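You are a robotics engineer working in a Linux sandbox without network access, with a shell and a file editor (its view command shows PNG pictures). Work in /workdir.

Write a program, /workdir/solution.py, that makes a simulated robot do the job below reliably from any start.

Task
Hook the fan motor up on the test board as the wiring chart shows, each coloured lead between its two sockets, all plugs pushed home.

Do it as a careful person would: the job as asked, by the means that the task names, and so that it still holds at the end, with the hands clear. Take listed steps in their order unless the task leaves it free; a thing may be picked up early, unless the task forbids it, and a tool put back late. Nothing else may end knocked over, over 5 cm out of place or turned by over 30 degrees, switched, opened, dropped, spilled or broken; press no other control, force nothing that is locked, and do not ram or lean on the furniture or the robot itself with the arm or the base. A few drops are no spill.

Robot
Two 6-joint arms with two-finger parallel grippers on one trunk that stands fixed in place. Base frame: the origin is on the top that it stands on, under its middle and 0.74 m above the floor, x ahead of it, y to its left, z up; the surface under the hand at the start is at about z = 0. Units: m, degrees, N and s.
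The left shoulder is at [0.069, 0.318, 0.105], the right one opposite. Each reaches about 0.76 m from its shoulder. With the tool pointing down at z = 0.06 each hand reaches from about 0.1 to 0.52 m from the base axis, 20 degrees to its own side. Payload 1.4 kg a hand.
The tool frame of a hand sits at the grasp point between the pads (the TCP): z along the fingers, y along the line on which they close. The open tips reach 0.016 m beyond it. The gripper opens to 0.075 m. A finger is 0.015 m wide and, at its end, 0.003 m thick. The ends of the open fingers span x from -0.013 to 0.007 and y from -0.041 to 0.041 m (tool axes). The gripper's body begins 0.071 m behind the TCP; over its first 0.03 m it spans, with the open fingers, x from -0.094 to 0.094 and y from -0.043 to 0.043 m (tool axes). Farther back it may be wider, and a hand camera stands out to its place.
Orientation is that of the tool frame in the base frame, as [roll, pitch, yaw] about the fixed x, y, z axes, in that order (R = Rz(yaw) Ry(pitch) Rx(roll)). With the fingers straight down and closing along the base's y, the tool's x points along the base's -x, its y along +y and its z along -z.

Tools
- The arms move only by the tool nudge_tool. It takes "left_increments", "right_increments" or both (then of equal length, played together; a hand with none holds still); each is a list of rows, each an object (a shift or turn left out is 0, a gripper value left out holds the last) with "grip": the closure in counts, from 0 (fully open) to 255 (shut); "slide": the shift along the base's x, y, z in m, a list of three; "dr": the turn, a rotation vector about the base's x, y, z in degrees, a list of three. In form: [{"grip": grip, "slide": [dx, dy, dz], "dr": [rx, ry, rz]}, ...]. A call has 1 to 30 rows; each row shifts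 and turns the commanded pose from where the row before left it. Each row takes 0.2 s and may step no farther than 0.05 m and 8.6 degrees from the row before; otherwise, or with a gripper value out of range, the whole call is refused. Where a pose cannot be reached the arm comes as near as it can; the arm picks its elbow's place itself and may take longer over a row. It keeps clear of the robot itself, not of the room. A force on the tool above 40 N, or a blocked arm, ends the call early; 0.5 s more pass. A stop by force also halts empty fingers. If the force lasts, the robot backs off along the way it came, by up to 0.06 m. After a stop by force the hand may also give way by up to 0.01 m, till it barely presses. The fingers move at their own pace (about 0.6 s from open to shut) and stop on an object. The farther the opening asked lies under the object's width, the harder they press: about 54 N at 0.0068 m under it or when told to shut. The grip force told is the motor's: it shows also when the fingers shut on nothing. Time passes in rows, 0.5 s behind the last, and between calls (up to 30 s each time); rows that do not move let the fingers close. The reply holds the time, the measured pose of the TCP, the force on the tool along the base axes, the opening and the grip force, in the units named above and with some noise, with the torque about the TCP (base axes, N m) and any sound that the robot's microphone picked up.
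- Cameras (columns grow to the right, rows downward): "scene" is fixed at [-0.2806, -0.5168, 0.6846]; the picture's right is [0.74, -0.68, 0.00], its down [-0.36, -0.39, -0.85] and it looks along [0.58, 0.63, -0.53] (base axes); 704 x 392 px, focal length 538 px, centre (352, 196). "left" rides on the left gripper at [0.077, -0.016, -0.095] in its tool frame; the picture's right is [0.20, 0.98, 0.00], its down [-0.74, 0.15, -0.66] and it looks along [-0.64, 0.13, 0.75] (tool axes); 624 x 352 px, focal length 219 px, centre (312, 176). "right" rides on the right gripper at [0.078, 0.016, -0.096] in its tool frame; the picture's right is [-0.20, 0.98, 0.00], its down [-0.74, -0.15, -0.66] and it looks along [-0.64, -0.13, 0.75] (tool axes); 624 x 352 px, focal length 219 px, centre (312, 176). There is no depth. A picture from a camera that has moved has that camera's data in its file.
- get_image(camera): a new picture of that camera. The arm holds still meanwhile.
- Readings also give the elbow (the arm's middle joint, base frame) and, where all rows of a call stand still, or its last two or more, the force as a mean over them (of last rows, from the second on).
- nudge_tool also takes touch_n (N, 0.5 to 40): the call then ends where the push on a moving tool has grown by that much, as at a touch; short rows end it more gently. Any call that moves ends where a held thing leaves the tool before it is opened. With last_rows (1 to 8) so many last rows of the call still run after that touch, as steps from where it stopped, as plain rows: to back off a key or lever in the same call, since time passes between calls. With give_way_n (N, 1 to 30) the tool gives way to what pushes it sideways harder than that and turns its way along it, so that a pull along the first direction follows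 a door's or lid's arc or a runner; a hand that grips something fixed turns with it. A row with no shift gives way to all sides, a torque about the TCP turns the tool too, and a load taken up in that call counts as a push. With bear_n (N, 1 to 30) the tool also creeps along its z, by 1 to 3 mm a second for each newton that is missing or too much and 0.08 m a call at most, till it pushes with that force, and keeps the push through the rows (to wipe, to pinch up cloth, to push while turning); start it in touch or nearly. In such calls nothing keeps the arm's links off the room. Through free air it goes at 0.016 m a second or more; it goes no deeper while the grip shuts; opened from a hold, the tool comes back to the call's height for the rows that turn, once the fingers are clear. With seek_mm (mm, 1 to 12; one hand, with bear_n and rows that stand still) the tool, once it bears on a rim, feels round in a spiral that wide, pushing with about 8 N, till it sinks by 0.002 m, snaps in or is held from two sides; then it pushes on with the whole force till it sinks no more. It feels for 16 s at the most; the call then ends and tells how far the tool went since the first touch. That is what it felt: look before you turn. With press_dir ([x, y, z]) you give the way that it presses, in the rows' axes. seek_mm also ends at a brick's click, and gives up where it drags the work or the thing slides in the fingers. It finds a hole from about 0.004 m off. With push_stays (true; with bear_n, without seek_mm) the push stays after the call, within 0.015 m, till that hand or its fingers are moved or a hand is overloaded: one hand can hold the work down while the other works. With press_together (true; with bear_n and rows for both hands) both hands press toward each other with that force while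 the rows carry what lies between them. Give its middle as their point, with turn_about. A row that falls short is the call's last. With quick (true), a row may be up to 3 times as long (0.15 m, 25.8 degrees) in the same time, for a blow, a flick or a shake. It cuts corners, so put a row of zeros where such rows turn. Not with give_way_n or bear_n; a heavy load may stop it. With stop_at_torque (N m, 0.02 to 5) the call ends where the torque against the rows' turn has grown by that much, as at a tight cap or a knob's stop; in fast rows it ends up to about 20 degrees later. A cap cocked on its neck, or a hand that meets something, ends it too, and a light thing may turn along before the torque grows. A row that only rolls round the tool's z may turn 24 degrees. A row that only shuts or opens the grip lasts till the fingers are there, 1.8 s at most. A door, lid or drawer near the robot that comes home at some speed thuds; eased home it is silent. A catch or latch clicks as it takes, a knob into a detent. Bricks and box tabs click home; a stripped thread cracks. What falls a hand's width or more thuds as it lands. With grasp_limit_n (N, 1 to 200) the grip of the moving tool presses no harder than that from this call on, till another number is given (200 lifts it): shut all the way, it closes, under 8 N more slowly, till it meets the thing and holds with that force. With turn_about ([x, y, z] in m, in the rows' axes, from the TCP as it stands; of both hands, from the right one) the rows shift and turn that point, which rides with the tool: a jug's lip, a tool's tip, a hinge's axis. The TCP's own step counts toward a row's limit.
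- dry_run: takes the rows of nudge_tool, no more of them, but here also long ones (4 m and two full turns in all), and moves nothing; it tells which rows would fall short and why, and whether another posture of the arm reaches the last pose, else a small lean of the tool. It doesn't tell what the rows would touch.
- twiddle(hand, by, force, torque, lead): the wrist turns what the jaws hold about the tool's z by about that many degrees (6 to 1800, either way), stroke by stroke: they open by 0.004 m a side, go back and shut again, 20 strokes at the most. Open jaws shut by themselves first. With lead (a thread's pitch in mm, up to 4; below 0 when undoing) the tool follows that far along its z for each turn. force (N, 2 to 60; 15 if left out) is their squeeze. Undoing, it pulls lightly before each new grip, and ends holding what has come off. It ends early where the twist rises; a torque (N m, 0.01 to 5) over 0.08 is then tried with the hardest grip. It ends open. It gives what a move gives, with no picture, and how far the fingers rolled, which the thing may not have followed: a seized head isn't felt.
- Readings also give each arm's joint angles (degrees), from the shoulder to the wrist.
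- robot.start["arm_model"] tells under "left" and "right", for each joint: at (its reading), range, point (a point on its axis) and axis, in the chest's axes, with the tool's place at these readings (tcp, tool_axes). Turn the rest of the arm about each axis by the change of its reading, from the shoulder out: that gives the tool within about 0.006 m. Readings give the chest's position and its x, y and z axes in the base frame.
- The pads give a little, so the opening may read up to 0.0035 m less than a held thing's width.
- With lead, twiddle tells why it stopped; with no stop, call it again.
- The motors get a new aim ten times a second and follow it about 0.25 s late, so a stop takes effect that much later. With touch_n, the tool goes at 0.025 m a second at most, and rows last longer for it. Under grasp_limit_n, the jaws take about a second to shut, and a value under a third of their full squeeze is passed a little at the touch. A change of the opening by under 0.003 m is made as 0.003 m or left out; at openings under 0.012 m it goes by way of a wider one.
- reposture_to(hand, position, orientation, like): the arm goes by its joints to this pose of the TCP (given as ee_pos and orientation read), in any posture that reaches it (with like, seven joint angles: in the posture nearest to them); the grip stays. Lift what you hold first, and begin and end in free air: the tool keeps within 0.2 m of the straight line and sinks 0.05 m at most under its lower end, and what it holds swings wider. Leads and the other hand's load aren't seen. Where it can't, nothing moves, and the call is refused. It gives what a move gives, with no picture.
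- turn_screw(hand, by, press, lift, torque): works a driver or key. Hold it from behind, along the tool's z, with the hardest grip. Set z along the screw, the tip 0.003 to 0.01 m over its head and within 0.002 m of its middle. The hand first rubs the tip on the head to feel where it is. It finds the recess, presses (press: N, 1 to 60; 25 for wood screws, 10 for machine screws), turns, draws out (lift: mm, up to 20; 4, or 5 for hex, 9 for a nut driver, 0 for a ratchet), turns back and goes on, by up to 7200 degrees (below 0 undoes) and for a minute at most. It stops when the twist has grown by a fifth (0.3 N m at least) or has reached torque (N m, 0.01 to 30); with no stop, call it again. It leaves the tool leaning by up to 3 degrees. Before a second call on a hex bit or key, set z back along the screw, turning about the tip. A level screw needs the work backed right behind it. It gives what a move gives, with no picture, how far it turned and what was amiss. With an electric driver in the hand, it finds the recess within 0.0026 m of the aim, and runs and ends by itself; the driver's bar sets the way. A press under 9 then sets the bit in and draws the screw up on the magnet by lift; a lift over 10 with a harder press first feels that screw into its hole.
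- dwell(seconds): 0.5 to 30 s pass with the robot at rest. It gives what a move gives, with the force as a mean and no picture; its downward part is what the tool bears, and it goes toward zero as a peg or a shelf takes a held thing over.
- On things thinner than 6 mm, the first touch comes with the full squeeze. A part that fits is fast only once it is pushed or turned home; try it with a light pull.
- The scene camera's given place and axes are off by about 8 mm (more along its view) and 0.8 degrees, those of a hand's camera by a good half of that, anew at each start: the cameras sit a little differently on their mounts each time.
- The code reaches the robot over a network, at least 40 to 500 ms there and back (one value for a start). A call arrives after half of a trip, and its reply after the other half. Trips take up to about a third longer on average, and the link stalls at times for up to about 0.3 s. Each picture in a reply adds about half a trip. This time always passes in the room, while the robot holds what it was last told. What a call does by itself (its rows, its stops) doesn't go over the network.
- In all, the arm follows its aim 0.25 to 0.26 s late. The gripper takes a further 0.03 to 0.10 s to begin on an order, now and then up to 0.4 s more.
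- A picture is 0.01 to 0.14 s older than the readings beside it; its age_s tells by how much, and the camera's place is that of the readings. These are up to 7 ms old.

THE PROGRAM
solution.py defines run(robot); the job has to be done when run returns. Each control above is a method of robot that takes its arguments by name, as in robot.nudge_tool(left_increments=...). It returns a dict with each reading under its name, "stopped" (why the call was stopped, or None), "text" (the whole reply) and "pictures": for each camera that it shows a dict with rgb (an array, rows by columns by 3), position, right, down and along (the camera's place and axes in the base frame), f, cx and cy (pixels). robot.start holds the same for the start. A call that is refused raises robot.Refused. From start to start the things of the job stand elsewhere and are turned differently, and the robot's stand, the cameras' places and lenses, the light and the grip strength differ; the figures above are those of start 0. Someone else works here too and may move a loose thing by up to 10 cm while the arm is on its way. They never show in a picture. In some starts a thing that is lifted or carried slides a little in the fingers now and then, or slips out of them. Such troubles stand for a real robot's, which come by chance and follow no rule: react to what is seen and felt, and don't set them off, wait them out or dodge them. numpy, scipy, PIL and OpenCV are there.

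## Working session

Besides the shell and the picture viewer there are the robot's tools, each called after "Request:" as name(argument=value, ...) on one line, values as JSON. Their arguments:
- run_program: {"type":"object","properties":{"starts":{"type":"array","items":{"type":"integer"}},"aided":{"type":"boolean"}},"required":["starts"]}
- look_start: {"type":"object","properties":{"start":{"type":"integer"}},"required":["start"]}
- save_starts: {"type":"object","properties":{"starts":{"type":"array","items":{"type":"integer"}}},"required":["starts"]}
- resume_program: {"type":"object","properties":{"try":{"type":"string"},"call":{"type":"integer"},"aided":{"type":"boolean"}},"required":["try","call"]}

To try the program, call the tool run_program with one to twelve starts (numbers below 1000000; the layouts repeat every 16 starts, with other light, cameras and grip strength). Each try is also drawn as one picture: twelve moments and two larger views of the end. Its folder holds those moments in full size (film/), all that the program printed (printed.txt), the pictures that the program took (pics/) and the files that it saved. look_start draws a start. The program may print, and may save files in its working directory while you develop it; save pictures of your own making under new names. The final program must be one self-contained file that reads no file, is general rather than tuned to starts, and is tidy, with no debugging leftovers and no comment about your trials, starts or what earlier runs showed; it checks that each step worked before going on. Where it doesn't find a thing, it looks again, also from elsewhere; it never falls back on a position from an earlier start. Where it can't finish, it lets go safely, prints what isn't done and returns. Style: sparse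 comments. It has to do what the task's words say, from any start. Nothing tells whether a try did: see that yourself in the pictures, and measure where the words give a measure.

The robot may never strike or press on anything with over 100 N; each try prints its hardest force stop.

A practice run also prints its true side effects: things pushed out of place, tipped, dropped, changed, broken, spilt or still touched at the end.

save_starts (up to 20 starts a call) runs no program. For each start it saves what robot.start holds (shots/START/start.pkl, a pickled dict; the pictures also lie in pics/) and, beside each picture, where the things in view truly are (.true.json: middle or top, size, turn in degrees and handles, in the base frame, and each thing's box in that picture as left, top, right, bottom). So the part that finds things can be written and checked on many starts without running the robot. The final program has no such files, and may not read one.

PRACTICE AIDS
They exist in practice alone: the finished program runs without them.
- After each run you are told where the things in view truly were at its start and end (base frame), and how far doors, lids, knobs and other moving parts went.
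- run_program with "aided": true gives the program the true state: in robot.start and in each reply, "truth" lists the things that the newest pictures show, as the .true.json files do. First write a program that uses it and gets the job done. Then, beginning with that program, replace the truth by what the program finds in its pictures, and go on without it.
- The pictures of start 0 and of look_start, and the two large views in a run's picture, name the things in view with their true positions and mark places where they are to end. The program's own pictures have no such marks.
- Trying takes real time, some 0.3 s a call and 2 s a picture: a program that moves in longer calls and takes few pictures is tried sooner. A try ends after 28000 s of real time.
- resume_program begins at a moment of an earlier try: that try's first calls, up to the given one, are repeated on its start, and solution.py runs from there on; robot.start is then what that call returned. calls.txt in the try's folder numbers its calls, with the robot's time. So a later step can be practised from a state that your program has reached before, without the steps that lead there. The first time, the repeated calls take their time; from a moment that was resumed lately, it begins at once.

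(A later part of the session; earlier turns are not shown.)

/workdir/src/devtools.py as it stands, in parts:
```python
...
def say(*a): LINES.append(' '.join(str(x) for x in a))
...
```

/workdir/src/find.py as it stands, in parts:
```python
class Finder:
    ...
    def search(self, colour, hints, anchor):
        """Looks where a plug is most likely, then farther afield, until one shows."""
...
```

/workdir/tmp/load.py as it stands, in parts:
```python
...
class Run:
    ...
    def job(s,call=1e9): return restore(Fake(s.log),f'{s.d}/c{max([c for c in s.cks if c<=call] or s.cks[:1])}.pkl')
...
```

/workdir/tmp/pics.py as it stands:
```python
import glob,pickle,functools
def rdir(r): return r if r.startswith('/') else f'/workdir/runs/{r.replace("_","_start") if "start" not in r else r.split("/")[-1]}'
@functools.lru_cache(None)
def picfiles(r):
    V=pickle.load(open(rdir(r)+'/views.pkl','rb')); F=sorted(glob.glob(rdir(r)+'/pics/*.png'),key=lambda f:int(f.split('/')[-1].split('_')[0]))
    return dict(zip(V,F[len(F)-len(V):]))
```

View /workdir/tmp/a.png

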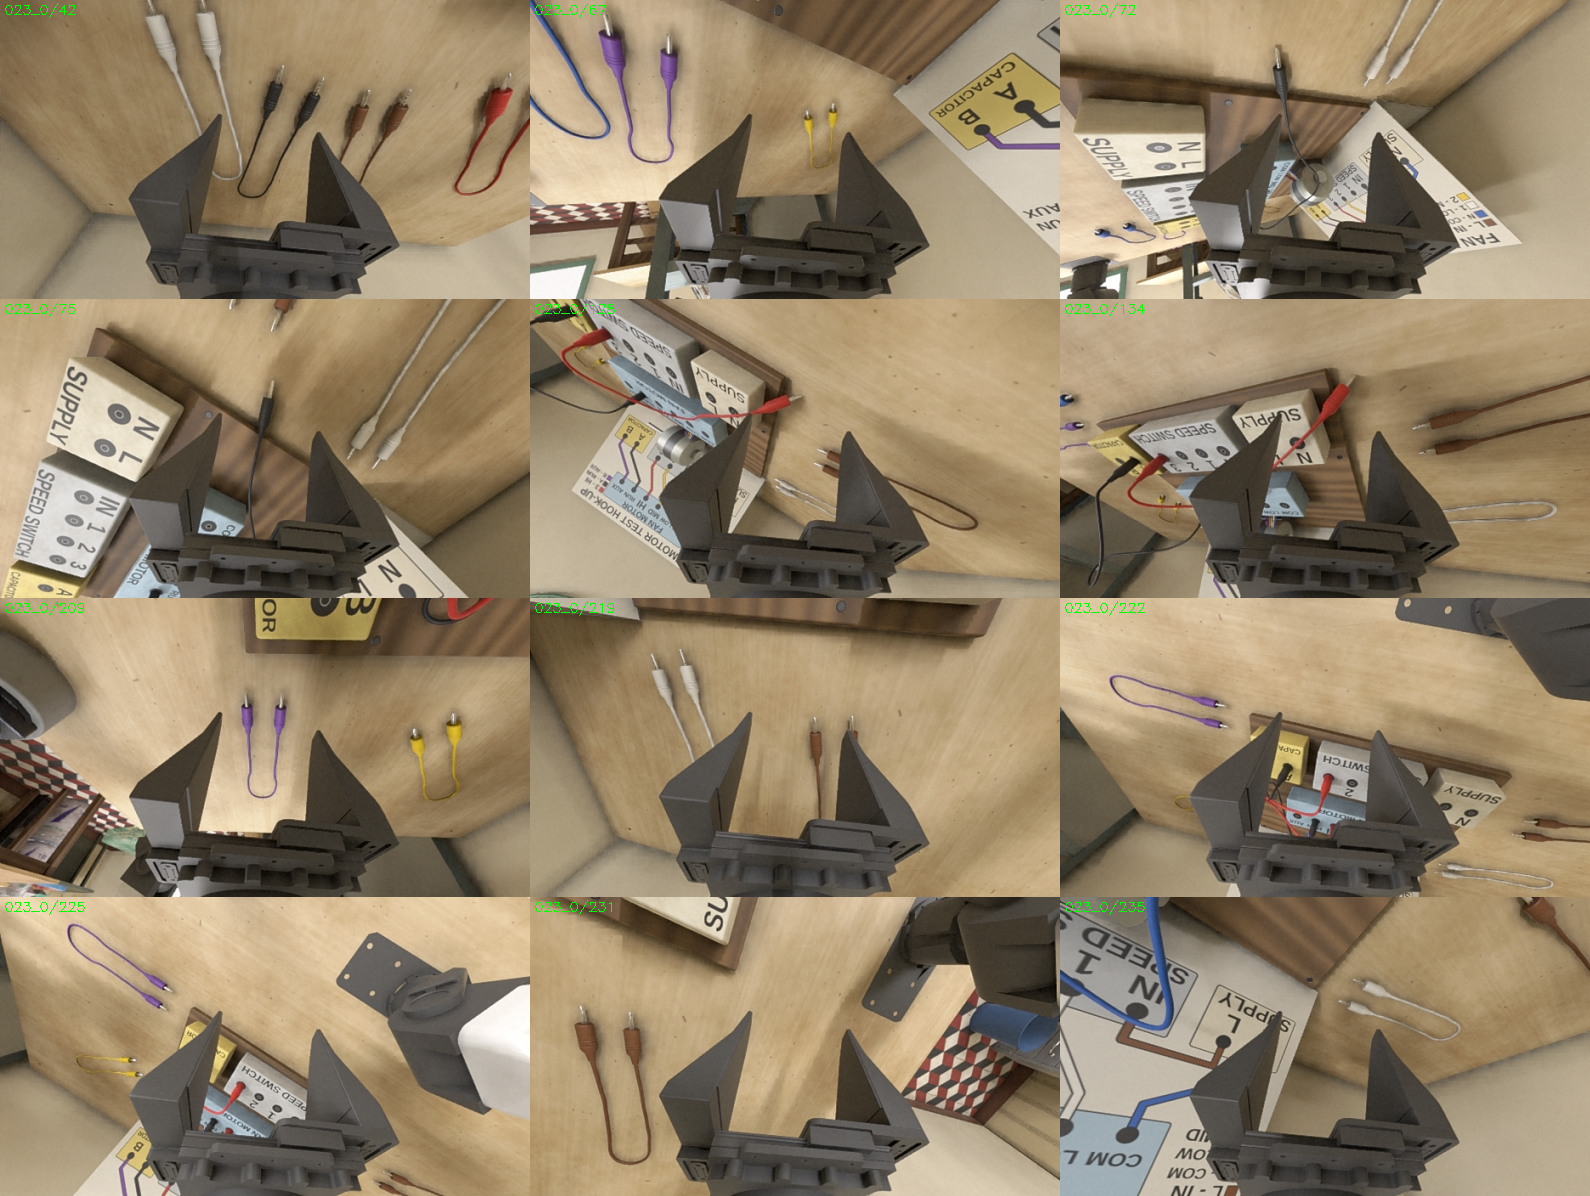

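```bash
cd /workdir
cat > tmp/q2.py <<'E'
import sys,glob,pickle,numpy as np
np.set_printoptions(precision=1,suppress=True,linewidth=200)
rows=[]
for d in sorted(glob.glob(f'/workdir/runs/{sys.argv[1]}*')):
    E=pickle.load(open(d+'/events.pkl','rb')); g=None
    for e in E:
        k=e['kind']
        if k=='fetched': a0=np.degrees(e['angle']); np_=0
        if k=='pivot': pa=np.degrees(e['angle']); np_+=1
        if k=='gauge': g=e; n=0
        if k=='land': n+=1
        if k=='entered': en=e
        if k=='seated':
            ax=e['axis']; phi=np.degrees(np.arctan2(ax[0],ax[2]))
            rows.append((tuple(np.round(g['wall'],2)),g['side'][0],np_,f"{d[-2:]} {e['call']:3d} {e['name']:3s} a0 {a0:3.0f} pa {pa:3.0f} g {np.degrees(g['angle']):3.0f} phi {phi:3.0f} side {np.degrees(ax[1]):3.0f} gT {g['tip']*1e3} z {e['guess'][2]*1e3:.1f} enT {en['T']*1e3} seT {e['T']*1e3} L{n-1} {'' if e['snap'] else 'NOSNAP'}"))
for w,s,n,t in sorted(rows): print(' '.join(f'{x:.2f}' for x in w),s,n,t)
E
python3 tmp/q2.py 023
```

```text
-0.04 -0.14 -3.14 l 2 t8  83 A   a0  57 pa  12 g  25 phi  24 side  -0 gT [11.8  0.  41.7] z 40.7 enT [ 9.8 -0.2 41.3] seT [ 7.9  0.1 40.6] L1 
-0.04 -0.14 -3.14 l 3 t0 681 B   a0  87 pa  14 g  36 phi  36 side  -0 gT [17.7  0.  45.2] z 45.9 enT [18.   0.9 46.1] seT [18.   0.4 47.7] L1 
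-0.04 -0.04 -3.14 l 2 t0 417 1   a0 -51 pa   2 g  10 phi  10 side  -0 gT [12.8  0.  43.2] z 44.7 enT [11.5  0.2 44.9] seT [11.4 -0.2 45.2] L1 
-0.04 -0.04 -3.14 l 2 t1 404 MID a0  57 pa -24 g  20 phi  16 side   4 gT [17.5  0.  41.7] z 45.3 enT [17.1  3.6 45.8] seT [-2.3 15.1 29.7] L1 NOSNAP
-0.04 -0.04 -3.14 l 2 t1 512 L   a0  57 pa -25 g  26 phi  24 side  -2 gT [14.2  0.  40.3] z 34.6 enT [ 5.  -4.1 37.5] seT [ -7.5 -13.9  34.8] L1 NOSNAP
-0.04 -0.04 -3.14 l 3 11 598 MID a0 -63 pa  -1 g   1 phi   5 side  -2 gT [-2.4  0.  43.7] z 40.8 enT [-5.6 -0.2 40.9] seT [ 8.3 -1.7 37.9] L2 
-0.04 -0.04 -3.14 l 3 t0 180 HI  a0 -69 pa   4 g   3 phi   3 side  -0 gT [ 1.4  0.  43.7] z 38.4 enT [-1.9 -0.4 38.5] seT [-2.  -0.2 38.1] L2 
-0.04 -0.04 -3.14 l 3 t0 527 MID a0  75 pa   1 g  42 phi  40 side  -0 gT [27.8  0.  46. ] z 45.3 enT [28.3  0.7 44.3] seT [14.3  1.5 43.2] L1 
-0.04 -0.04 -3.14 r 3 t8 410 2   a0 -51 pa   2 g   5 phi   4 side   0 gT [12.6  0.  43.6] z 39.1 enT [10.4  0.5 39.3] seT [10.2  0.5 39.4] L1 
-0.04 0.04 3.14 r 2 t3 252 HI  a0 -51 pa   2 g  14 phi  13 side   0 gT [17.2  0.  42.7] z 47.2 enT [15.9 -0.6 47.8] seT [15.1 -1.2 47.9] L1 
-0.04 0.04 3.14 r 4 t3 559 1   a0 -63 pa   1 g   2 phi   2 side   0 gT [ 8.2  0.  42.5] z 42.6 enT [ 6.4 -0.1 42.6] seT [ 6.4  0.2 42.5] L1 
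-0.04 0.14 3.14 l 3 t8 263 N   a0 -45 pa   3 g   3 phi   3 side  -1 gT [ 8.4  0.  43.7] z 43.1 enT [ 6.3 -0.4 43.2] seT [ 6.3 -1.2 43.1] L1 
-0.04 0.14 3.14 r 2 t3 413 LOW a0 -51 pa  -1 g  16 phi  16 side   0 gT [18.8  0.  42.5] z 43.3 enT [15.8  0.1 44.2] seT [15.1  1.1 41.2] L2 
-0.04 0.14 3.14 r 3 t4 434 LOW a0 -51 pa   2 g  36 phi  35 side  -1 gT [24.1  0.  37.6] z 32.3 enT [12.6 -0.  37.8] seT [ 9.5 -2.8 38.7] L6 NOSNAP
-0.02 0.18 1.57 l 1 t0 122 3   a0  57 pa  57 g  22 phi  21 side  -0 gT [ 5.4  0.  41.3] z 43.1 enT [ 8.4 -1.1 42.2] seT [ 4.6 -2.2 40.4] L3 
-0.02 0.18 1.57 l 1 t1 117 3   a0  57 pa  57 g  17 phi  16 side  -1 gT [ 3.   0.  42.3] z 43.3 enT [ 4.2 -0.  43. ] seT [ 3.7 -0.8 42.9] L1 
0.01 -0.18 -1.57 r 1 t3 814 B   a0  57 pa  57 g  15 phi  12 side   0 gT [ 2.5  0.  42.6] z 43.0 enT [ 9.6 -0.2 41.1] seT [ 0.9 -1.1 42.4] L7 
0.01 -0.18 -1.57 r 3 t4 134 RUN a0 -69 pa  -8 g   5 phi   4 side   0 gT [10.6  0.  43.6] z 37.5 enT [ 7.9  0.  37.6] seT [ 7.7  0.3 36.3] L1 
0.03 -0.16 0.00 r 1 11 697 B   a0  51 pa  51 g  11 phi  11 side  -0 gT [ 2.7  0.  43. ] z 43.4 enT [ 0.   0.7 43.9] seT [-0.3  0.5 44.2] L2 
0.03 -0.16 0.00 r 1 t1 563 B   a0  57 pa  57 g  13 phi  13 side  -0 gT [ 3.1  0.  42.8] z 43.6 enT [ 1.3  0.3 44. ] seT [ 0.7 -0.  45.1] L1 
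0.03 -0.16 0.00 r 1 t4 687 B   a0  57 pa  57 g   9 phi   8 side  -0 gT [ 0.9  0.  43.3] z 45.2 enT [-2.9 -0.4 45.8] seT [-3.  -0.9 46.4] L2 
0.03 -0.16 0.00 r 1 t8 586 B   a0  57 pa  57 g  15 phi  14 side  -0 gT [ 6.1  0.  42.6] z 41.6 enT [ 2.1  0.8 42.5] seT [-1.  -0.4 39.8] L4 
0.03 -0.14 0.00 l 1 t0 203 COM a0  75 pa  75 g  17 phi  17 side  -1 gT [ 6.1  0.  42.2] z 44.5 enT [ 3.6  1.6 45.5] seT [ 3.   1.1 45.6] L1 
0.03 -0.14 0.00 l 1 t0 465 2   a0  57 pa  57 g  18 phi  17 side  -0 gT [ 6.8  0.  42. ] z 41.5 enT [ 3.1  0.3 42.6] seT [-2.2  1.7 41. ] L2 NOSNAP
0.03 -0.14 0.00 l 2 t0 719 AUX a0  93 pa  34 g  23 phi  21 side  -1 gT [10.5  0.  41.2] z 39.4 enT [ 7.2  0.4 40.4] seT [ 2.9 -0.9 40.2] L2 
0.03 -0.14 0.00 l 3 t1 177 HI  a0  81 pa  44 g  27 phi  25 side   0 gT [18.4  0.  40.1] z 33.4 enT [15.4  0.9 33.2] seT [ 5.1  3.6 28.5] L4 
0.03 -0.14 0.00 l 4 t1 477 2   a0 -51 pa  42 g  -2 phi  -3 side  -1 gT [ 0.1  0.  37.9] z 36.2 enT [-0.6 -0.4 36.2] seT [-1.5 -3.2 33.2] L1 NOSNAP
0.03 -0.14 0.00 r 1 t3 278 COM a0  57 pa  57 g  14 phi  14 side   0 gT [ 5.4  0.  42.7] z 43.9 enT [ 0.6 -0.5 45.2] seT [-0.5 -0.9 44.3] L2 
0.03 -0.14 0.00 r 1 t3 585 MID a0  69 pa  69 g  11 phi  10 side  -1 gT [ 3.5  0.  43. ] z 44.7 enT [-0.2 -0.1 45.5] seT [-3.1 -2.  42.4] L2 
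0.03 -0.14 0.00 r 2 11 539 2   a0  75 pa  29 g  26 phi  24 side  -0 gT [12.4  0.  40.3] z 40.7 enT [11.1  0.8 41.3] seT [-0.5  0.4 35.9] L2 
0.03 -0.14 0.00 r 2 11 733 AUX a0  87 pa  33 g  23 phi  23 side  -1 gT [12.2  0.  41. ] z 39.5 enT [ 9.8  0.8 40.3] seT [ 6.1 -0.3 40.5] L2 
0.03 -0.14 0.00 r 2 t8 492 MID a0  75 pa  33 g  26 phi  24 side   0 gT [11.4  0.  40.3] z 41.0 enT [ 9.6  0.  42. ] seT [ 1.3 -1.8 41.1] L1 NOSNAP
0.03 -0.14 0.00 r 2 t8 621 AUX a0  81 pa  31 g  25 phi  24 side   1 gT [ 8.6  0.  40.6] z 41.9 enT [ 5.8 -0.2 43.4] seT [-2.4  3.1 39.6] L1 
0.03 -0.14 0.00 r 3 t1 601 AUX a0  81 pa  29 g  27 phi  25 side  -1 gT [12.6  0.  40.1] z 37.3 enT [10.5  0.8 37.7] seT [ 3.9 -1.4 39.5] L1 
0.03 -0.14 0.00 r 3 t4  92 A   a0  63 pa  29 g  30 phi  30 side   0 gT [ 9.6  0.  39.2] z 39.8 enT [ 8.1 -0.4 40.9] seT [ 5.5 -0.6 41.7] L1 
0.03 -0.14 0.00 r 3 t4 725 AUX a0  93 pa  29 g  26 phi  25 side   0 gT [ 9.7  0.  40.3] z 39.3 enT [ 8.5 -0.  39.6] seT [ 5.7 -0.1 39.3] L1 
0.03 0.14 0.00 l 1 11 470 LOW a0  57 pa  57 g  26 phi  25 side  -0 gT [11.7  0.  40.3] z 39.6 enT [ 8.4 -0.1 41. ] seT [ 5.3  1.6 40.9] L2 
0.03 0.14 0.00 l 1 t0  62 RUN a0  93 pa  93 g  15 phi  15 side  -1 gT [ 3.9  0.  42.6] z 46.3 enT [ 0.9  1.2 47.3] seT [ 1.1  1.  47. ] L2 
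0.03 0.14 0.00 l 1 t0  92 A   a0  93 pa  93 g  25 phi  25 side   0 gT [11.7  0.  40.6] z 39.2 enT [10.   0.1 39.8] seT [ 9.3 -0.1 40.1] L1 
0.03 0.14 0.00 l 1 t0 377 LOW a0  69 pa  69 g  24 phi  24 side  -1 gT [ 8.3  0.  40.8] z 44.8 enT [ 6.   1.4 46.7] seT [ 4.2  0.6 46.9] L2 
0.03 0.14 0.00 l 1 t1  67 RUN a0  69 pa  69 g  18 phi  18 side  -1 gT [ 6.1  0.  42. ] z 45.3 enT [ 4.6 -0.  46.2] seT [ 2.6 -1.2 44.2] L1 
0.03 0.14 0.00 l 1 t1  92 A   a0  75 pa  75 g  26 phi  26 side  -0 gT [11.7  0.  40.3] z 41.4 enT [ 9.9 -0.1 42.5] seT [ 8.2  0.5 42.8] L1 
0.03 0.14 0.00 l 1 t8 179 3   a0  57 pa  57 g  24 phi  22 side  -1 gT [11.4  0.  40.8] z 39.8 enT [ 9.8 -0.3 40.3] seT [-2.8 -2.2 32.9] L1 
0.03 0.14 0.00 l 1 t8 337 LOW a0  57 pa  57 g  16 phi  16 side  -0 gT [ 6.3  0.  42.5] z 43.4 enT [ 3.3 -0.6 44.3] seT [ 1.5 -1.2 42.9] L2 
0.03 0.14 0.00 l 2 11  66 A   a0  57 pa  30 g  25 phi  25 side  -0 gT [10.3  0.  40.6] z 42.4 enT [ 8.7  0.5 43.5] seT [ 5.5  0.9 43.8] L1 
0.03 0.14 0.00 l 2 11 146 3   a0  57 pa  28 g  26 phi  25 side  -1 gT [11.   0.  40.3] z 39.2 enT [ 8.1  0.1 40.3] seT [ 4.  -0.5 40.1] L1 
0.03 0.14 0.00 l 2 11 335 N   a0  69 pa  29 g  26 phi  25 side  -0 gT [10.9  0.  40.3] z 42.7 enT [10.2 -0.3 43.6] seT [ 4.9 -2.  43.1] L1 
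0.03 0.14 0.00 l 2 11 502 1   a0  93 pa  30 g  25 phi  24 side  -0 gT [12.3  0.  40.6] z 40.9 enT [10.3  0.  41.8] seT [ 8.2 -0.1 43.4] L1 
0.03 0.14 0.00 l 2 t0 561 L   a0  75 pa  30 g  20 phi  19 side  -1 gT [ 5.   0.  41.7] z 43.3 enT [ 2.4  1.  44.4] seT [ 0.   1.2 42. ] L2 
0.03 0.14 0.00 l 2 t4 364 1   a0  57 pa  24 g  24 phi  22 side  -1 gT [12.4  0.  38.5] z 37.8 enT [ 9.6 -0.7 38.9] seT [-1.8 -4.1 33.7] L2 NOSNAP
0.03 0.14 0.00 l 2 t8 214 HI  a0  87 pa  33 g  23 phi  23 side  -0 gT [13.4  0.  41. ] z 36.3 enT [ 9.2 -0.3 37.2] seT [ 5.9 -1.7 36.8] L1 
0.03 0.14 0.00 l 2 t8 554 IN  a0  93 pa  31 g  25 phi  25 side   0 gT [10.3  0.  40.6] z 41.1 enT [ 8.  -0.2 42.3] seT [ 6.3  0.3 42.4] L1 
0.03 0.14 0.00 l 3 11 116 RUN a0  81 pa  28 g  27 phi  27 side  -0 gT [ 8.3  0.  40.1] z 39.5 enT [ 5.8  0.4 40.6] seT [ 5.6  0.6 41.5] L2 
0.03 0.14 0.00 l 3 11 443 COM a0  81 pa  31 g  30 phi  30 side  -0 gT [12.9  0.  39.2] z 38.6 enT [10.9 -0.1 39.6] seT [ 8.   0.3 40. ] L2 
0.03 0.14 0.00 l 3 11 670 IN  a0  93 pa  29 g  29 phi  29 side   0 gT [14.2  0.  39.7] z 45.4 enT [10.1  0.1 49.2] seT [14.7  1.4 46.8] L6 
0.03 0.14 0.00 l 3 t1 235 COM a0  93 pa  29 g -25 phi -26 side  -1 gT [-20.4   0.   32.5] z 24.7 enT [-17.5  -7.1  24.1] seT [-19.5 -10.8  18. ] L1 NOSNAP
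0.03 0.14 0.00 r 1 t3  95 RUN a0  57 pa  57 g  16 phi  15 side   0 gT [13.1  0.  42.5] z 42.4 enT [12.3  0.4 42.7] seT [11.2  1.7 41.6] L1 
0.03 0.14 0.00 r 1 t3 775 IN  a0  75 pa  75 g  21 phi  21 side  -0 gT [ 9.   0.  41.5] z 44.8 enT [ 8.1 -0.6 45.6] seT [ 7.5 -1.  45.7] L1 
0.03 0.14 0.00 r 2 t3 218 3   a0  81 pa  28 g  24 phi  23 side   0 gT [ 8.8  0.  40.8] z 39.2 enT [ 6.5  0.3 39.9] seT [-1.3  0.3 38.6] L1 
0.03 0.14 0.00 r 3 t4 277 COM a0  93 pa  36 g  26 phi  24 side   1 gT [13.2  0.  40.3] z 37.8 enT [ 9.8 -0.4 38.8] seT [-1.   2.6 31. ] L1 
0.03 0.14 0.00 r 3 t4 495 MID a0  69 pa  22 g  12 phi  10 side  -1 gT [ 8.7  0.  44.7] z 43.7 enT [ 8.1 -0.8 43.8] seT [-0.9 -1.2 44.1] L5 
0.03 0.16 0.00 l 1 11 622 L   a0  57 pa  57 g  12 phi  12 side   0 gT [ 3.8  0.  42.9] z 45.6 enT [ 1.4  0.  46.2] seT [ 0.7  0.4 46.5] L2 
0.03 0.16 0.00 l 1 t1 326 LOW a0  87 pa  87 g  22 phi  22 side  -1 gT [ 9.   0.  41.3] z 44.2 enT [ 3.  -0.3 47.1] seT [ 6.5 -0.8 44.2] L6 
0.03 0.16 0.00 l 1 t1 540 IN  a0  93 pa  93 g  23 phi  22 side  -0 gT [ 8.3  0.  41.2] z 41.0 enT [ 6.8  0.2 41.7] seT [ 4.6 -1.3 40.5] L1 
0.03 0.16 0.00 l 1 t3 748 L   a0  51 pa  51 g  26 phi  24 side   0 gT [12.6  0.  40.3] z 41.4 enT [11.6  0.1 42.1] seT [ 5.6 -0.8 42.8] L1 
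0.03 0.16 0.00 l 1 t4 631 L   a0  57 pa  57 g  21 phi  20 side  -1 gT [ 9.6  0.  41.5] z 39.9 enT [ 7.6 -0.4 40.4] seT [ 6.8 -1.  41. ] L1 
0.03 0.16 0.00 l 1 t4 661 IN  a0  93 pa  93 g  18 phi  18 side  -0 gT [ 4.2  0.  42. ] z 45.8 enT [ 2.8 -0.3 46.6] seT [ 1.9 -0.2 47.6] L2 
0.03 0.16 0.00 l 1 t8 518 L   a0  57 pa  57 g   7 phi   7 side  -0 gT [ 1.1  0.  43.4] z 43.6 enT [-3.  -0.1 44.1] seT [-3.3 -0.2 43.8] L2 
```

```bash
cd /workdir && f(){ awk -v a=$2 -v b=$3 '/^#/{n=substr($1,2)+0} n>=a&&n<=b' runs/023_start$1/say.txt | grep -v look | sed -e 's/connect\///; s/body\///' | cut -c1-190; echo; }; f 8 160 180; f 0 450 466; f 8 483 493
```

```text
#160 323.7 l fetch/take n0 p[-107  153   16] e[-0.4 -0.3  1.1] r[-0.3  0.4 -0. ] F[-0.1 -0.1  1.8] op 0.012 
   wall [0.03  0.138 0.   ]
#162 329.1 l pivot/travel n14 p[ 56 138  65] e[-0.9 -0.4  2.7] r[-0.4  0.1  0.1] F[1.1 0.2 2.4] op 0.012 
#163 330.5 l pivot n0 p[ 55 138  63] e[-1.9 -0.2  0.8] r[-0.2  0.1  0.1] F[1.  0.7 2.5] op 0.0127 
#164 333.4 l pivot n11 p[ 34 138  64] e[17.8 -2.7  2.7] r[-0.8 -3.9  0.4] F[ 7.6 -1.5  0.5] op 0.0127 
#165 334.7 l pivot n0 p[ 34 138  64] e[17.7 -2.6  2.6] r[-0.8 -3.8  0.4] F[ 6.7 -0.9  1.7] op 0.0118 
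#166 337.2 l pivot n9 p[ 30 139  81] e[20.6 -0.5  3.1] r[-0.2 -4.8  0.9] F[ 7.3 -0.5  1.4] op 0.0118 
   GAUGE T [11.4  0.  40.8] phi 24.4
#167 338.3 l pivot n2 p[ 34 137  80] e[ 0.7 -0.2  0.4] r[-0.3 -0.6  0.2] F[-6.4  2.  -4.3] op 0.0118 
#168 341.4 l approach/travel n11 p[ -6 -44 104] e[-3.2 -0.7  0.6] r[-0.2 -0.2 -0.2] F[-0.6 -1.6  2.1] op 0.0118 tip[ 0.4  7.4 16.7] 
#170 343.8 l approach/land n7 p[ -1 -39  87] e[ 3.6 -2.2 10.2] r[-1.4 -1.2  0.4] F[ 1.6 -1.2  7.8] op 0.0118 tip[ 4.2 12.8 -0.9] 
   T [10.9  0.  39.8] phi 24.4 socket corr [ 0.4  0.2 -0. ]
#172 346.2 l enter/land n7 p[ -6 -53  87] e[ 4.4 -3.6 11. ] r[-1.5 -1.2  0.1] F[ 3.  -4.9  9. ] op 0.0118 tip[-0.1 -1.  -0.2] 
#173 348.5 l enter/wiggle n8 p[ -6 -51  81] e[ 2.8 -1.9  3.8] r[-0.5 -0.7  0.1] F[ 1.8 -3.3  5.4] op 0.0118 tip[-1.   0.8 -5.8] 
#174 349.6 l seat n2 p[ -7 -51  76] e[  9.8 -11.7  20. ] r[-3.9 -2.9  0.2] F[-0.3  0.1  9.1] op 0.0118 tip[ -1.6   0.9 -10.8] 
#175 350.6 l seat n2 p[ -8 -50  74] e[ 19.5 -26.6  39.5] r[-8.4 -6.1  0.3] F[ 0.4 -1.4 16.5] op 0.0118 tip[ -2.5   1.1 -13.1] 
#176 351.7 l seat n2 p[ -9 -50  72] e[ 25.7 -36.2  49.1] r[-10.9  -7.9   0.3] F[-2.8  2.7 18.7] op 0.0118 tip[ -3.7   2.1 -14.6] 
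#177 352.8 l seat n2 p[-11 -48  70] e[ 31.5 -45.   55.9] r[-13.3  -9.6   0.3] F[ 0.5 -0.9 23.8] op 0.0118 tip[ -5.6   4.1 -17. ] 
#178 353.9 l seat n2 p[-12 -48  65] e[ 37.7 -55.4  59.6] r[-15.4 -11.2   0.2] F[-1.1  2.3 23.9] op 0.0118 tip[ -7.    4.8 -21.8] 
#179 354.9 l seat n2 p[-13 -47  58] e[ 44.2 -65.2  59.8] r[-17.3 -12.6   0.3] F[ 0.3 -1.6 26.2] op 0.0118 tip[ -8.5   6.3 -29.1] ['heard: snap']
   SEATED T [-2.8 -2.2 32.9] phi 21.8 side -1.4
#180 356.2 l let_go n1 p[ -8 -50  68] e[ 4.5 -3.7  9.8] r[-1.4 -1.5  0.3] F[ 1.8 -4.2  7.8] op 0.0118 tip[ -2.8   1.6 -19.2] 

#450 929.9 l pivot n9 p[  26 -140   79] e[16.5 -3.6  0. ] r[-0.9 -3.2  0.8] F[ 6.3 -1.6  0.7] op 0.0117 
   GAUGE T [ 6.8  0.  42. ] phi 18.3
#451 931.0 l pivot n2 p[  34 -141   79] e[ 1.3 -1.2 -0.8] r[-0.3 -0.4  0.1] F[-2.4  1.4 -1.4] op 0.0117 
#452 935.6 l approach/travel n18 p[  4  -8 101] e[ 0.4 -1.5 -3. ] r[ 0.6 -0.1 -0.2] F[ 3.3 -1.7  2. ] op 0.0117 tip[ 7.7  4.7 13. ] 
#454 938.0 l approach/land n7 p[ 3 -7 88] e[ 2.8 -2.2  7. ] r[-0.5 -1.1  0.1] F[1.3 0.1 7.3] op 0.0117 tip[ 6.5  6.  -0.3] 
   T [ 6.6  0.  41.5] phi 18.3 socket corr [ 0.8  0.2 -0. ]
#456 940.5 l enter/land n7 p[ -2 -13  88] e[ 4.4 -1.8  7.7] r[-0.4 -1.4  0.1] F[-0.1  2.7  7.1] op 0.0117 tip[ 1.5 -0.2  0.4] 
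#457 942.8 l enter/wiggle n8 p[ -2 -13  88] e[ 4.8 -1.6  6.9] r[ 0.4 -1.5  0.4] F[1.2 0.2 7.5] op 0.0117 tip[ 1.5 -0.2  0.5] 
#458 945.0 l enter/land n7 p[ -6 -10  83] e[ 4.2 -2.6  3. ] r[-0.4 -1.1  0.1] F[-0.2  0.1  3.1] op 0.0117 tip[-2.5  2.7 -4.2] 
#459 946.1 l seat n2 p[ -6 -10  77] e[ 9.7 -4.3  9.4] r[-1.1 -3.   0.1] F[ 1.4 -0.2  7.7] op 0.0117 tip[ -2.4   2.9 -10.7] 
#460 947.3 l seat n2 p[-6 -9 73] e[19.4 -8.8 21.5] r[-2.5 -5.9  0.1] F[ 1.6  0.3 16. ] op 0.0117 tip[ -2.5   3.2 -14. ] 
#461 948.4 l seat n2 p[-7 -9 71] e[ 25.7 -11.9  25.9] r[-3.3 -7.7  0.1] F[-0.1  1.5 19.5] op 0.0117 tip[ -3.1   3.4 -16.2] 
#462 949.5 l seat n2 p[-7 -9 69] e[ 32.3 -14.8  29.2] r[-4.1 -9.2  0.1] F[ 0.   0.7 21.6] op 0.0117 tip[ -3.7   3.9 -18.2] 
#463 950.6 l seat n2 p[-9 -8 67] e[ 37.4 -17.6  32.3] r[ -4.8 -10.7   0.1] F[ 0.1  1.4 24.4] op 0.0117 tip[ -6.1   4.6 -20.2] 
#464 951.7 l seat n2 p[-10  -8  67] e[ 44.3 -20.5  36.6] r[ -5.6 -12.4   0.1] F[-0.9  1.5 27.5] op 0.0117 tip[ -6.5   5.2 -20.5] 
#465 952.9 l seat n2 p[-9 -8 67] e[ 48.1 -22.   38.6] r[ -6.  -13.3   0.1] F[ 1.1  1.7 29.4] op 0.0117 tip[ -6.4   5.5 -20.8] 
   SEATED T [-2.2  1.7 41. ] phi 17.3 side -0.2
#466 954.0 l let_go n1 p[ -6 -10  72] e[ 3.3 -2.3  5.6] r[-0.9 -1.3 -0. ] F[-4.3  2.5  4.7] op 0.0117 tip[ -2.1   2.5 -15. ] 

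#483 956.0 r approach/land n7 p[106   9  88] e[ 4.3  4.2 15. ] r[ 1.2 -1.2  0.1] F[-2.5 -1.9  4. ] op 0.0116 tip[-8.3  2.4  1. ] 
   T [11.7  0.  41. ] phi 26.1 socket corr [ 0.2  0.7 -0. ]
#485 958.3 r enter/land n7 p[114   5  85] e[ 3.7  2.7 10.6] r[ 0.7 -0.9  0.1] F[3.7 2.1 4.1] op 0.0116 tip[-1.2 -2.1 -3.7] 
#486 959.3 r seat n2 p[113   4  80] e[11.8 12.4 27.7] r[ 3.6 -3.6  0.2] F[-0.8  0.5  9.5] op 0.0116 tip[-1.3 -2.5 -7.8] 
#487 960.4 r seat n2 p[112   4  78] e[23.7 27.8 52.5] r[ 7.9 -7.7  0.4] F[-1.7 -2.8 14.3] op 0.0116 tip[ -2.6  -2.6 -10.2] 
#488 961.5 r seat n2 p[111   3  76] e[32.1 37.5 66.7] r[ 10.8 -10.1   0.6] F[ 0.3 -0.1 20.4] op 0.0116 tip[ -3.9  -4.  -12.3] 
#489 962.7 r seat n2 p[109   2  73] e[40.5 47.3 78.3] r[ 13.6 -12.6   0.6] F[-2.6 -1.4 19.9] op 0.0116 tip[ -5.4  -5.5 -15. ] 
#490 963.8 r seat n2 p[109   2  68] e[49.9 58.2 84.8] r[ 16.  -14.6   0.7] F[-3.1 -2.6 23.9] op 0.0116 tip[ -6.4  -6.2 -20.2] 
#491 964.8 r seat n2 p[109   1  67] e[59.8 68.8 94.2] r[ 19.  -17.3   0.7] F[ 1.   0.9 28.1] op 0.0116 tip[ -6.4  -6.8 -21.3] 
#492 965.9 r seat n2 p[109   0  66] e[64.9 74.  98.5] r[ 20.4 -18.6   0.6] F[ 2.5  1.6 29.9] op 0.0116 tip[ -6.4  -7.4 -21.8] 
   SEATED T [ 1.3 -1.8 41.1] phi 23.6 side 0.2
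#493 967.4 r let_go n1 p[113   4  80] e[ 4.2  3.8 13.4] r[ 1.6 -1.6  0. ] F[-7.7 -7.4 -0.9] op 0.0116 tip[-0.6 -2.8 -8.2] 
```

```bash
cd /workdir && cat > tmp/q3.py <<'E'
import re,glob,sys
for d in sorted(glob.glob(f'/workdir/runs/{sys.argv[1]}*')):
    out=[]; cur=[]
    for l in open(d+'/say.txt'):
        if re.search(r'[ /]seat n',l):
            z=float(re.search(r'tip\[(.*?)\]',l).group(1).split()[2]); cur.append(f"{-z:.0f}"+('r' if ' n11' in l else '')+('*' if 'snap' in l else ''))
        elif 'let_go n1 ' in l and cur:
            m=re.search(r'tip\[(.*?)\]',l); out.append(','.join(cur)+f"({-float(m.group(1).split()[2]):.1f})"); cur=[]
    print(d[-2:],' | '.join(out))
E
python3 tmp/q3.py 023; cat > tmp/q4.py <<'E'
exec(open('/workdir/tmp/load.py').read())
for s in (0,1,3,4,8,11):
    r=Run(f'023_{s}'); cell=r.job(40).cell
    for arm in cell.arms: print(s,arm.side[0],np.round(arm.error[12:19]*1e3,1))
E
OMP_NUM_THREADS=1 python3 tmp/q4.py
```

```text
t0 13,18*(16.7) | 12,18*(16.7) | 11,13,16,21*(16.9) | 14,18*(16.9) | 14,18*(16.8) | 12,16,18*(16.3) | 13,18*(17.1) | 11,14,16,18,20,20,21(15.0) | 11,13,19,20,28*(18.0) | 13,14,16,21*(17.2) | 11,16*(15.0) | 10,11,19r*(17.7)
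t1 12,14,15,20*(17.5) | 12,18*(16.7) | 12,18*(17.1) | 12,15,16,20,23,24,26*(17.8) | 8,16,17,19,22,22,22(13.8) | 6,19r*(18.6) | 23,33,33,34,34,35,37(32.6) | 12,14,16,17,20,20,21(15.5) | 16,21,22,23,24,24,25(19.9) | 11,17,20*(17.1) | 10,17*(14.9) | 6,19r*(16.1)
11 12,19*(15.8) | 17*(15.8) | 12,15,20*(16.4) | 12,16,20*(16.2) | 13,19*(16.2) | 11,15,19*(15.1) | 12,17*(16.1) | 11,12,14,18,20,21,27*(18.5) | 5,6r,20r*(16.7) | 12,18*(16.2) | 5,18r*(16.0) | 12,18*(16.8) | 7,15r,19*(16.6)
t3 13,19*(17.0) | 13,16,19,22*(15.6) | 13,18*(15.7) | 12,19*(16.8) | 12,14,15,21*(17.2) | 12,18*(16.9) | 10,12,21r*(18.8) | 6,8,20r*(18.1) | 12,18*(16.4) | 6,19r*(17.9)
t4 12,18*(16.5) | 15,19*(17.2) | 13,17,19,21,24,29*(16.1) | 9,11,12,21r,23,26,27(17.2) | 6,7,11r,15,17,18,19(4.4) | 6,19r*(17.2) | 12,17*(16.4) | 12,15,17*(15.0) | 12,17*(16.1) | 13,19*(16.5)
t8 15,19*(16.3) | 11,13,15,17,22,29*(19.2) | 13,16,19*(15.4) | 11,18*(16.9) | 13,17,20*(16.9) | 18*(16.7) | 8,10,12,15,20,21,22(8.2) | 13,18*(16.8) | 12,18*(16.5) | 12,16,17,21*(19.4) | 10,14,17,17,24*(17.6)
0 l [ 1.1 -0.3  6.7  5.2 -1.8  3.4 -2.4]
0 r [ 0.6  0.9  5.8  3.7  2.2  2.1 -2.6]
1 l [ 0.8 -0.3  1.7  0.8  3.   1.6 -2.1]
1 r [ 0.5  0.5  2.  -3.7  1.9  5.2 -2.5]
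3 l [ 0.4  0.1 -0.   5.1  5.3  1.9 -2.7]
3 r [ 0.4 -0.7  4.4 -0.1  0.4  3.5 -2.5]
4 l [ 0.9  0.2  5.  -0.   2.2  0.8 -1.6]
4 r [ 0.7  2.1  3.5  1.9  2.3  1.3 -2.5]
8 l [ 1.1  0.   0.7  0.5  2.1  1.2 -2.1]
8 r [ 0.8  0.5  3.3 -0.3  1.8  2.5 -3. ]
11 l [ 1.   0.   6.9 -2.9  3.5  3.6 -2.2]
11 r [ 1.   1.1  3.8  1.2  2.   2.8 -2.4]
```

```bash
cd /workdir && f(){ awk -v a=$2 -v b=$3 '/^#/{n=substr($1,2)+0} n>=a&&n<=b' runs/023_start$1/say.txt | grep -v -e look -e known -e plan | sed -e 's/connect\///; s/body\///' | cut -c1-150; echo; }; f 1 486 503; f 1 374 384;  f 3 108 126
```

```text
#486 979.9 l fetch/take n0 p[ 62 262  17] e[ 0.9 10.   2.5] r[-0.2  0.2  0.1] F[0.5 1.8 5.8] op 0.0116 
   wall [0.03  0.158 0.   ]
#489 989.2 l pivot/travel n22 p[ 66 158  71] e[8.5 1.2 9.6] r[-0.9 -2.8 -0.1] F[-0.3 -0.9  6.4] op 0.0116 
#490 990.7 l pivot n0 p[ 62 158  62] e[4.8 0.8 0.3] r[-1.1 -1.2  0.1] F[-0.3 -0.2  1.2] op 0.0124 
#491 994.1 l pivot n11 p[ 23 156  64] e[ 8.1 -0.1  2.6] r[-0.9 -1.9 -0.4] F[ 3.8 -0.4  2.5] op 0.0124 
#492 995.4 l pivot n0 p[ 23 156  64] e[ 8.1 -0.1  2.6] r[-0.9 -1.9 -0.4] F[ 1.8 -0.3  2.7] op 0.0116 
#493 997.9 l pivot n9 p[  6 160  78] e[-2.4  2.2 -0.1] r[-0.6  0.2 -0.3] F[ 1.2 -1.3  1.3] op 0.0116 
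   GAUGE T [-17.8   0.   40.7] phi -24.6
#494 999.0 l pivot n2 p[ 30 159  78] e[-4.   0.4 -1.4] r[-0.8  1.1 -0.1] F[-2.   2.1 -0.4] op 0.0116 
   wall [-0.042  -0.036  -3.1416]
#495 1004.4 l pivot/travel n23 p[-91 -41  59] e[-11.3  -4.6  -2.1] r[-0.   0.4 -0.3] F[1.2 0.4 2.2] op 0.0116 
#496 1005.9 l pivot n0 p[-91 -40  58] e[-10.8  -4.4  -2.8] r[ 0.1  0.5 -0.2] F[1.  0.5 2.1] op 0.0122 
#497 1008.8 l pivot n11 p[-52 -43  64] e[-8.1 -2.9 -1.6] r[ 0.2  0.5 -0.3] F[-2.2  1.7 -1.5] op 0.0122 
#498 1010.0 l pivot n0 p[-51 -43  65] e[-7.1 -2.8 -1.2] r[ 0.1  0.4 -0.2] F[-2.5  1.9 -1.8] op 0.0116 
#499 1012.5 l pivot n9 p[-43 -41  82] e[-8.8 -2.7 -0.7] r[-0.3  0.7 -0.3] F[-0.6 -0.3 -1.6] op 0.0116 
   GAUGE T [14.2  0.  40.3] phi 26.1
#500 1013.7 l pivot n2 p[-63 -40  81] e[-6.7 -4.5 -0.5] r[-0.7  0.2 -0.4] F[ 4.5 -3.3  0.9] op 0.0116 
#501 1017.4 l approach/travel n15 p[-15 123 107] e[-5.3  1.4  2.7] r[-0.6 -0.2 -0.3] F[ 1.  -0.6  3.5] op 0.0116 tip[-10.6   7.5  18.7] 
#503 1019.8 l approach/land n7 p[-18 123  82] e[-3.7 -0.3  0.5] r[-0.3  0.2 -0.2] F[0.  1.3 2.2] op 0.0116 tip[-15.7   7.1  -6.8] 

#374 748.9 l fetch/travel n37 p[ 138 -241   67] e[-15.1  -6.6  -0.1] r[-0.2 -1.2 -0.2] F[-2.4  4.8 -0.3] op 0.075 
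#376 751.6 l fetch/take n6 p[ 145 -240   33] e[-9.3 -7.6 -0.3] r[-0.  -0.7  0. ] F[0.6 0.7 1.4] op 0.035 
#377 752.9 l fetch/take n3 p[ 146 -240   17] e[-8.  -7.9  1.3] r[-0.2 -0.8  0.2] F[-2.1  4.6  2.1] op 0.035 
#378 754.6 l fetch/take n0 p[ 147 -240   16] e[-7.3 -7.8  0.4] r[-0.3 -0.9  0.2] F[ 0.3 -0.2  2. ] op 0.0116 
   wall [ 0.03  -0.138  0.   ]
#381 763.6 l pivot/travel n26 p[  60 -149   76] e[  4.  -10.3  14. ] r[-1.5 -2.5  0.2] F[ 3. -2.  7.] op 0.0116 
#382 765.1 l pivot n0 p[  58 -147   66] e[ 1.8 -8.8  4.1] r[-0.7 -1.3  0.2] F[ 0.4 -0.1  1.9] op 0.0124 
#383 768.0 l pivot n11 p[  24 -146   66] e[  5.6 -11.4   4.1] r[-1.3 -1.5 -0.1] F[ 4.5 -2.6  2.4] op 0.0124 
#384 769.3 l pivot n0 p[  23 -146   66] e[  5.2 -11.1   3.6] r[-1.3 -1.4  0. ] F[ 2.9 -2.2  2.2] op 0.0116 

#108 212.2 r fetch/travel n33 p[107 201  68] e[-0.3 -0.8 -7.1] r[-0.8  0.9 -0.1] F[7.1 5.6 2.5] op 0.075 
#110 214.8 r fetch/take n6 p[106 208  28] e[-0.7 -0.  -4.7] r[-0.6  0.5 -0. ] F[3.7 1.9 2.3] op 0.035 
#111 216.0 r fetch/take n3 p[106 208  20] e[-1.2 -0.2  5.3] r[ 0.  -0.2 -0.1] F[4.8 3.5 5.4] op 0.0349 
#112 217.5 r fetch/take n0 p[110 212  20] e[3.2 3.3 5.8] r[ 1.  -1.1  0. ] F[1.6 1.2 2.3] op 0.0121 
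   wall [-0.042  -0.036  -3.1416]
#114 222.4 r pivot/travel n21 p[-81 -36  58] e[-0.5 -0.3  0.1] r[ 0.7 -0.8  0. ] F[0.5 0.6 3.2] op 0.0121 
#115 223.8 r pivot n0 p[-82 -36  56] e[-1.5 -0.4 -1.2] r[ 0.5 -0.3 -0.1] F[-0.9  1.2  1.6] op 0.0124 
#116 226.5 r pivot n11 p[-51 -36  64] e[-15.   -3.7  -3.2] r[-0.6  3.7  0.4] F[-4.5 -0.8  0.3] op 0.0125 
#117 227.7 r pivot n0 p[-51 -36  65] e[-14.7  -3.8  -3.1] r[-0.6  3.6  0.4] F[-4.3  0.3 -0.3] op 0.0116 
#118 230.0 r pivot n9 p[-28 -35  84] e[-1.  -0.9 -0.1] r[-0.1  0.4 -0.1] F[-2.9 -1.2 -1.4] op 0.0116 
   GAUGE T [17.3  0.  32.6] phi 48.4
#119 231.0 r pivot n2 p[-49 -36  83] e[2.  0.2 0.7] r[ 0.4 -0.6  0.1] F[ 6.3 -0.5  2.8] op 0.0116 
   wall [ 0.03  -0.138  0.   ]
#120 233.4 r pivot/travel n9 p[  48 -137   60] e[-0.1 -0.   0.1] r[-0.1 -0.2  0.1] F[-0.6  0.6  3.3] op 0.0116 
#121 234.8 r pivot n0 p[  48 -137   59] e[-0.1 -0.  -1. ] r[-0.1  0.   0.1] F[-0.7  1.4  0.4] op 0.0124 
#122 238.1 r pivot n11 p[  33 -137   67] e[22.7 -1.2  7.1] r[-0.3 -5.2 -0.1] F[6.2 1.5 1.1] op 0.0125 
#123 239.2 r pivot n0 p[  33 -137   67] e[22.5 -1.1  7. ] r[-0.3 -5.4 -0.1] F[6.7 0.5 2. ] op 0.0118 
#124 241.6 r pivot n9 p[  17 -139   81] e[12.8 -1.5  4.5] r[-0.2 -3.  -0.1] F[ 2.9 -0.4  2.6] op 0.0118 
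   GAUGE T [-4.6  0.  42.1] phi -17.8
#125 242.6 r pivot n2 p[  33 -139   80] e[ 3.9 -0.3  1. ] r[ 0.1 -0.8 -0. ] F[-6.1  1.1 -3.4] op 0.0118 
   wall [-0.042  -0.036  -3.1416]
#126 245.4 r pivot/travel n11 p[-69 -36  64] e[-1.6  0.3  0.1] r[ 0.2  0.1 -0.2] F[ 1.4 -0.3  2.6] op 0.0118 
```

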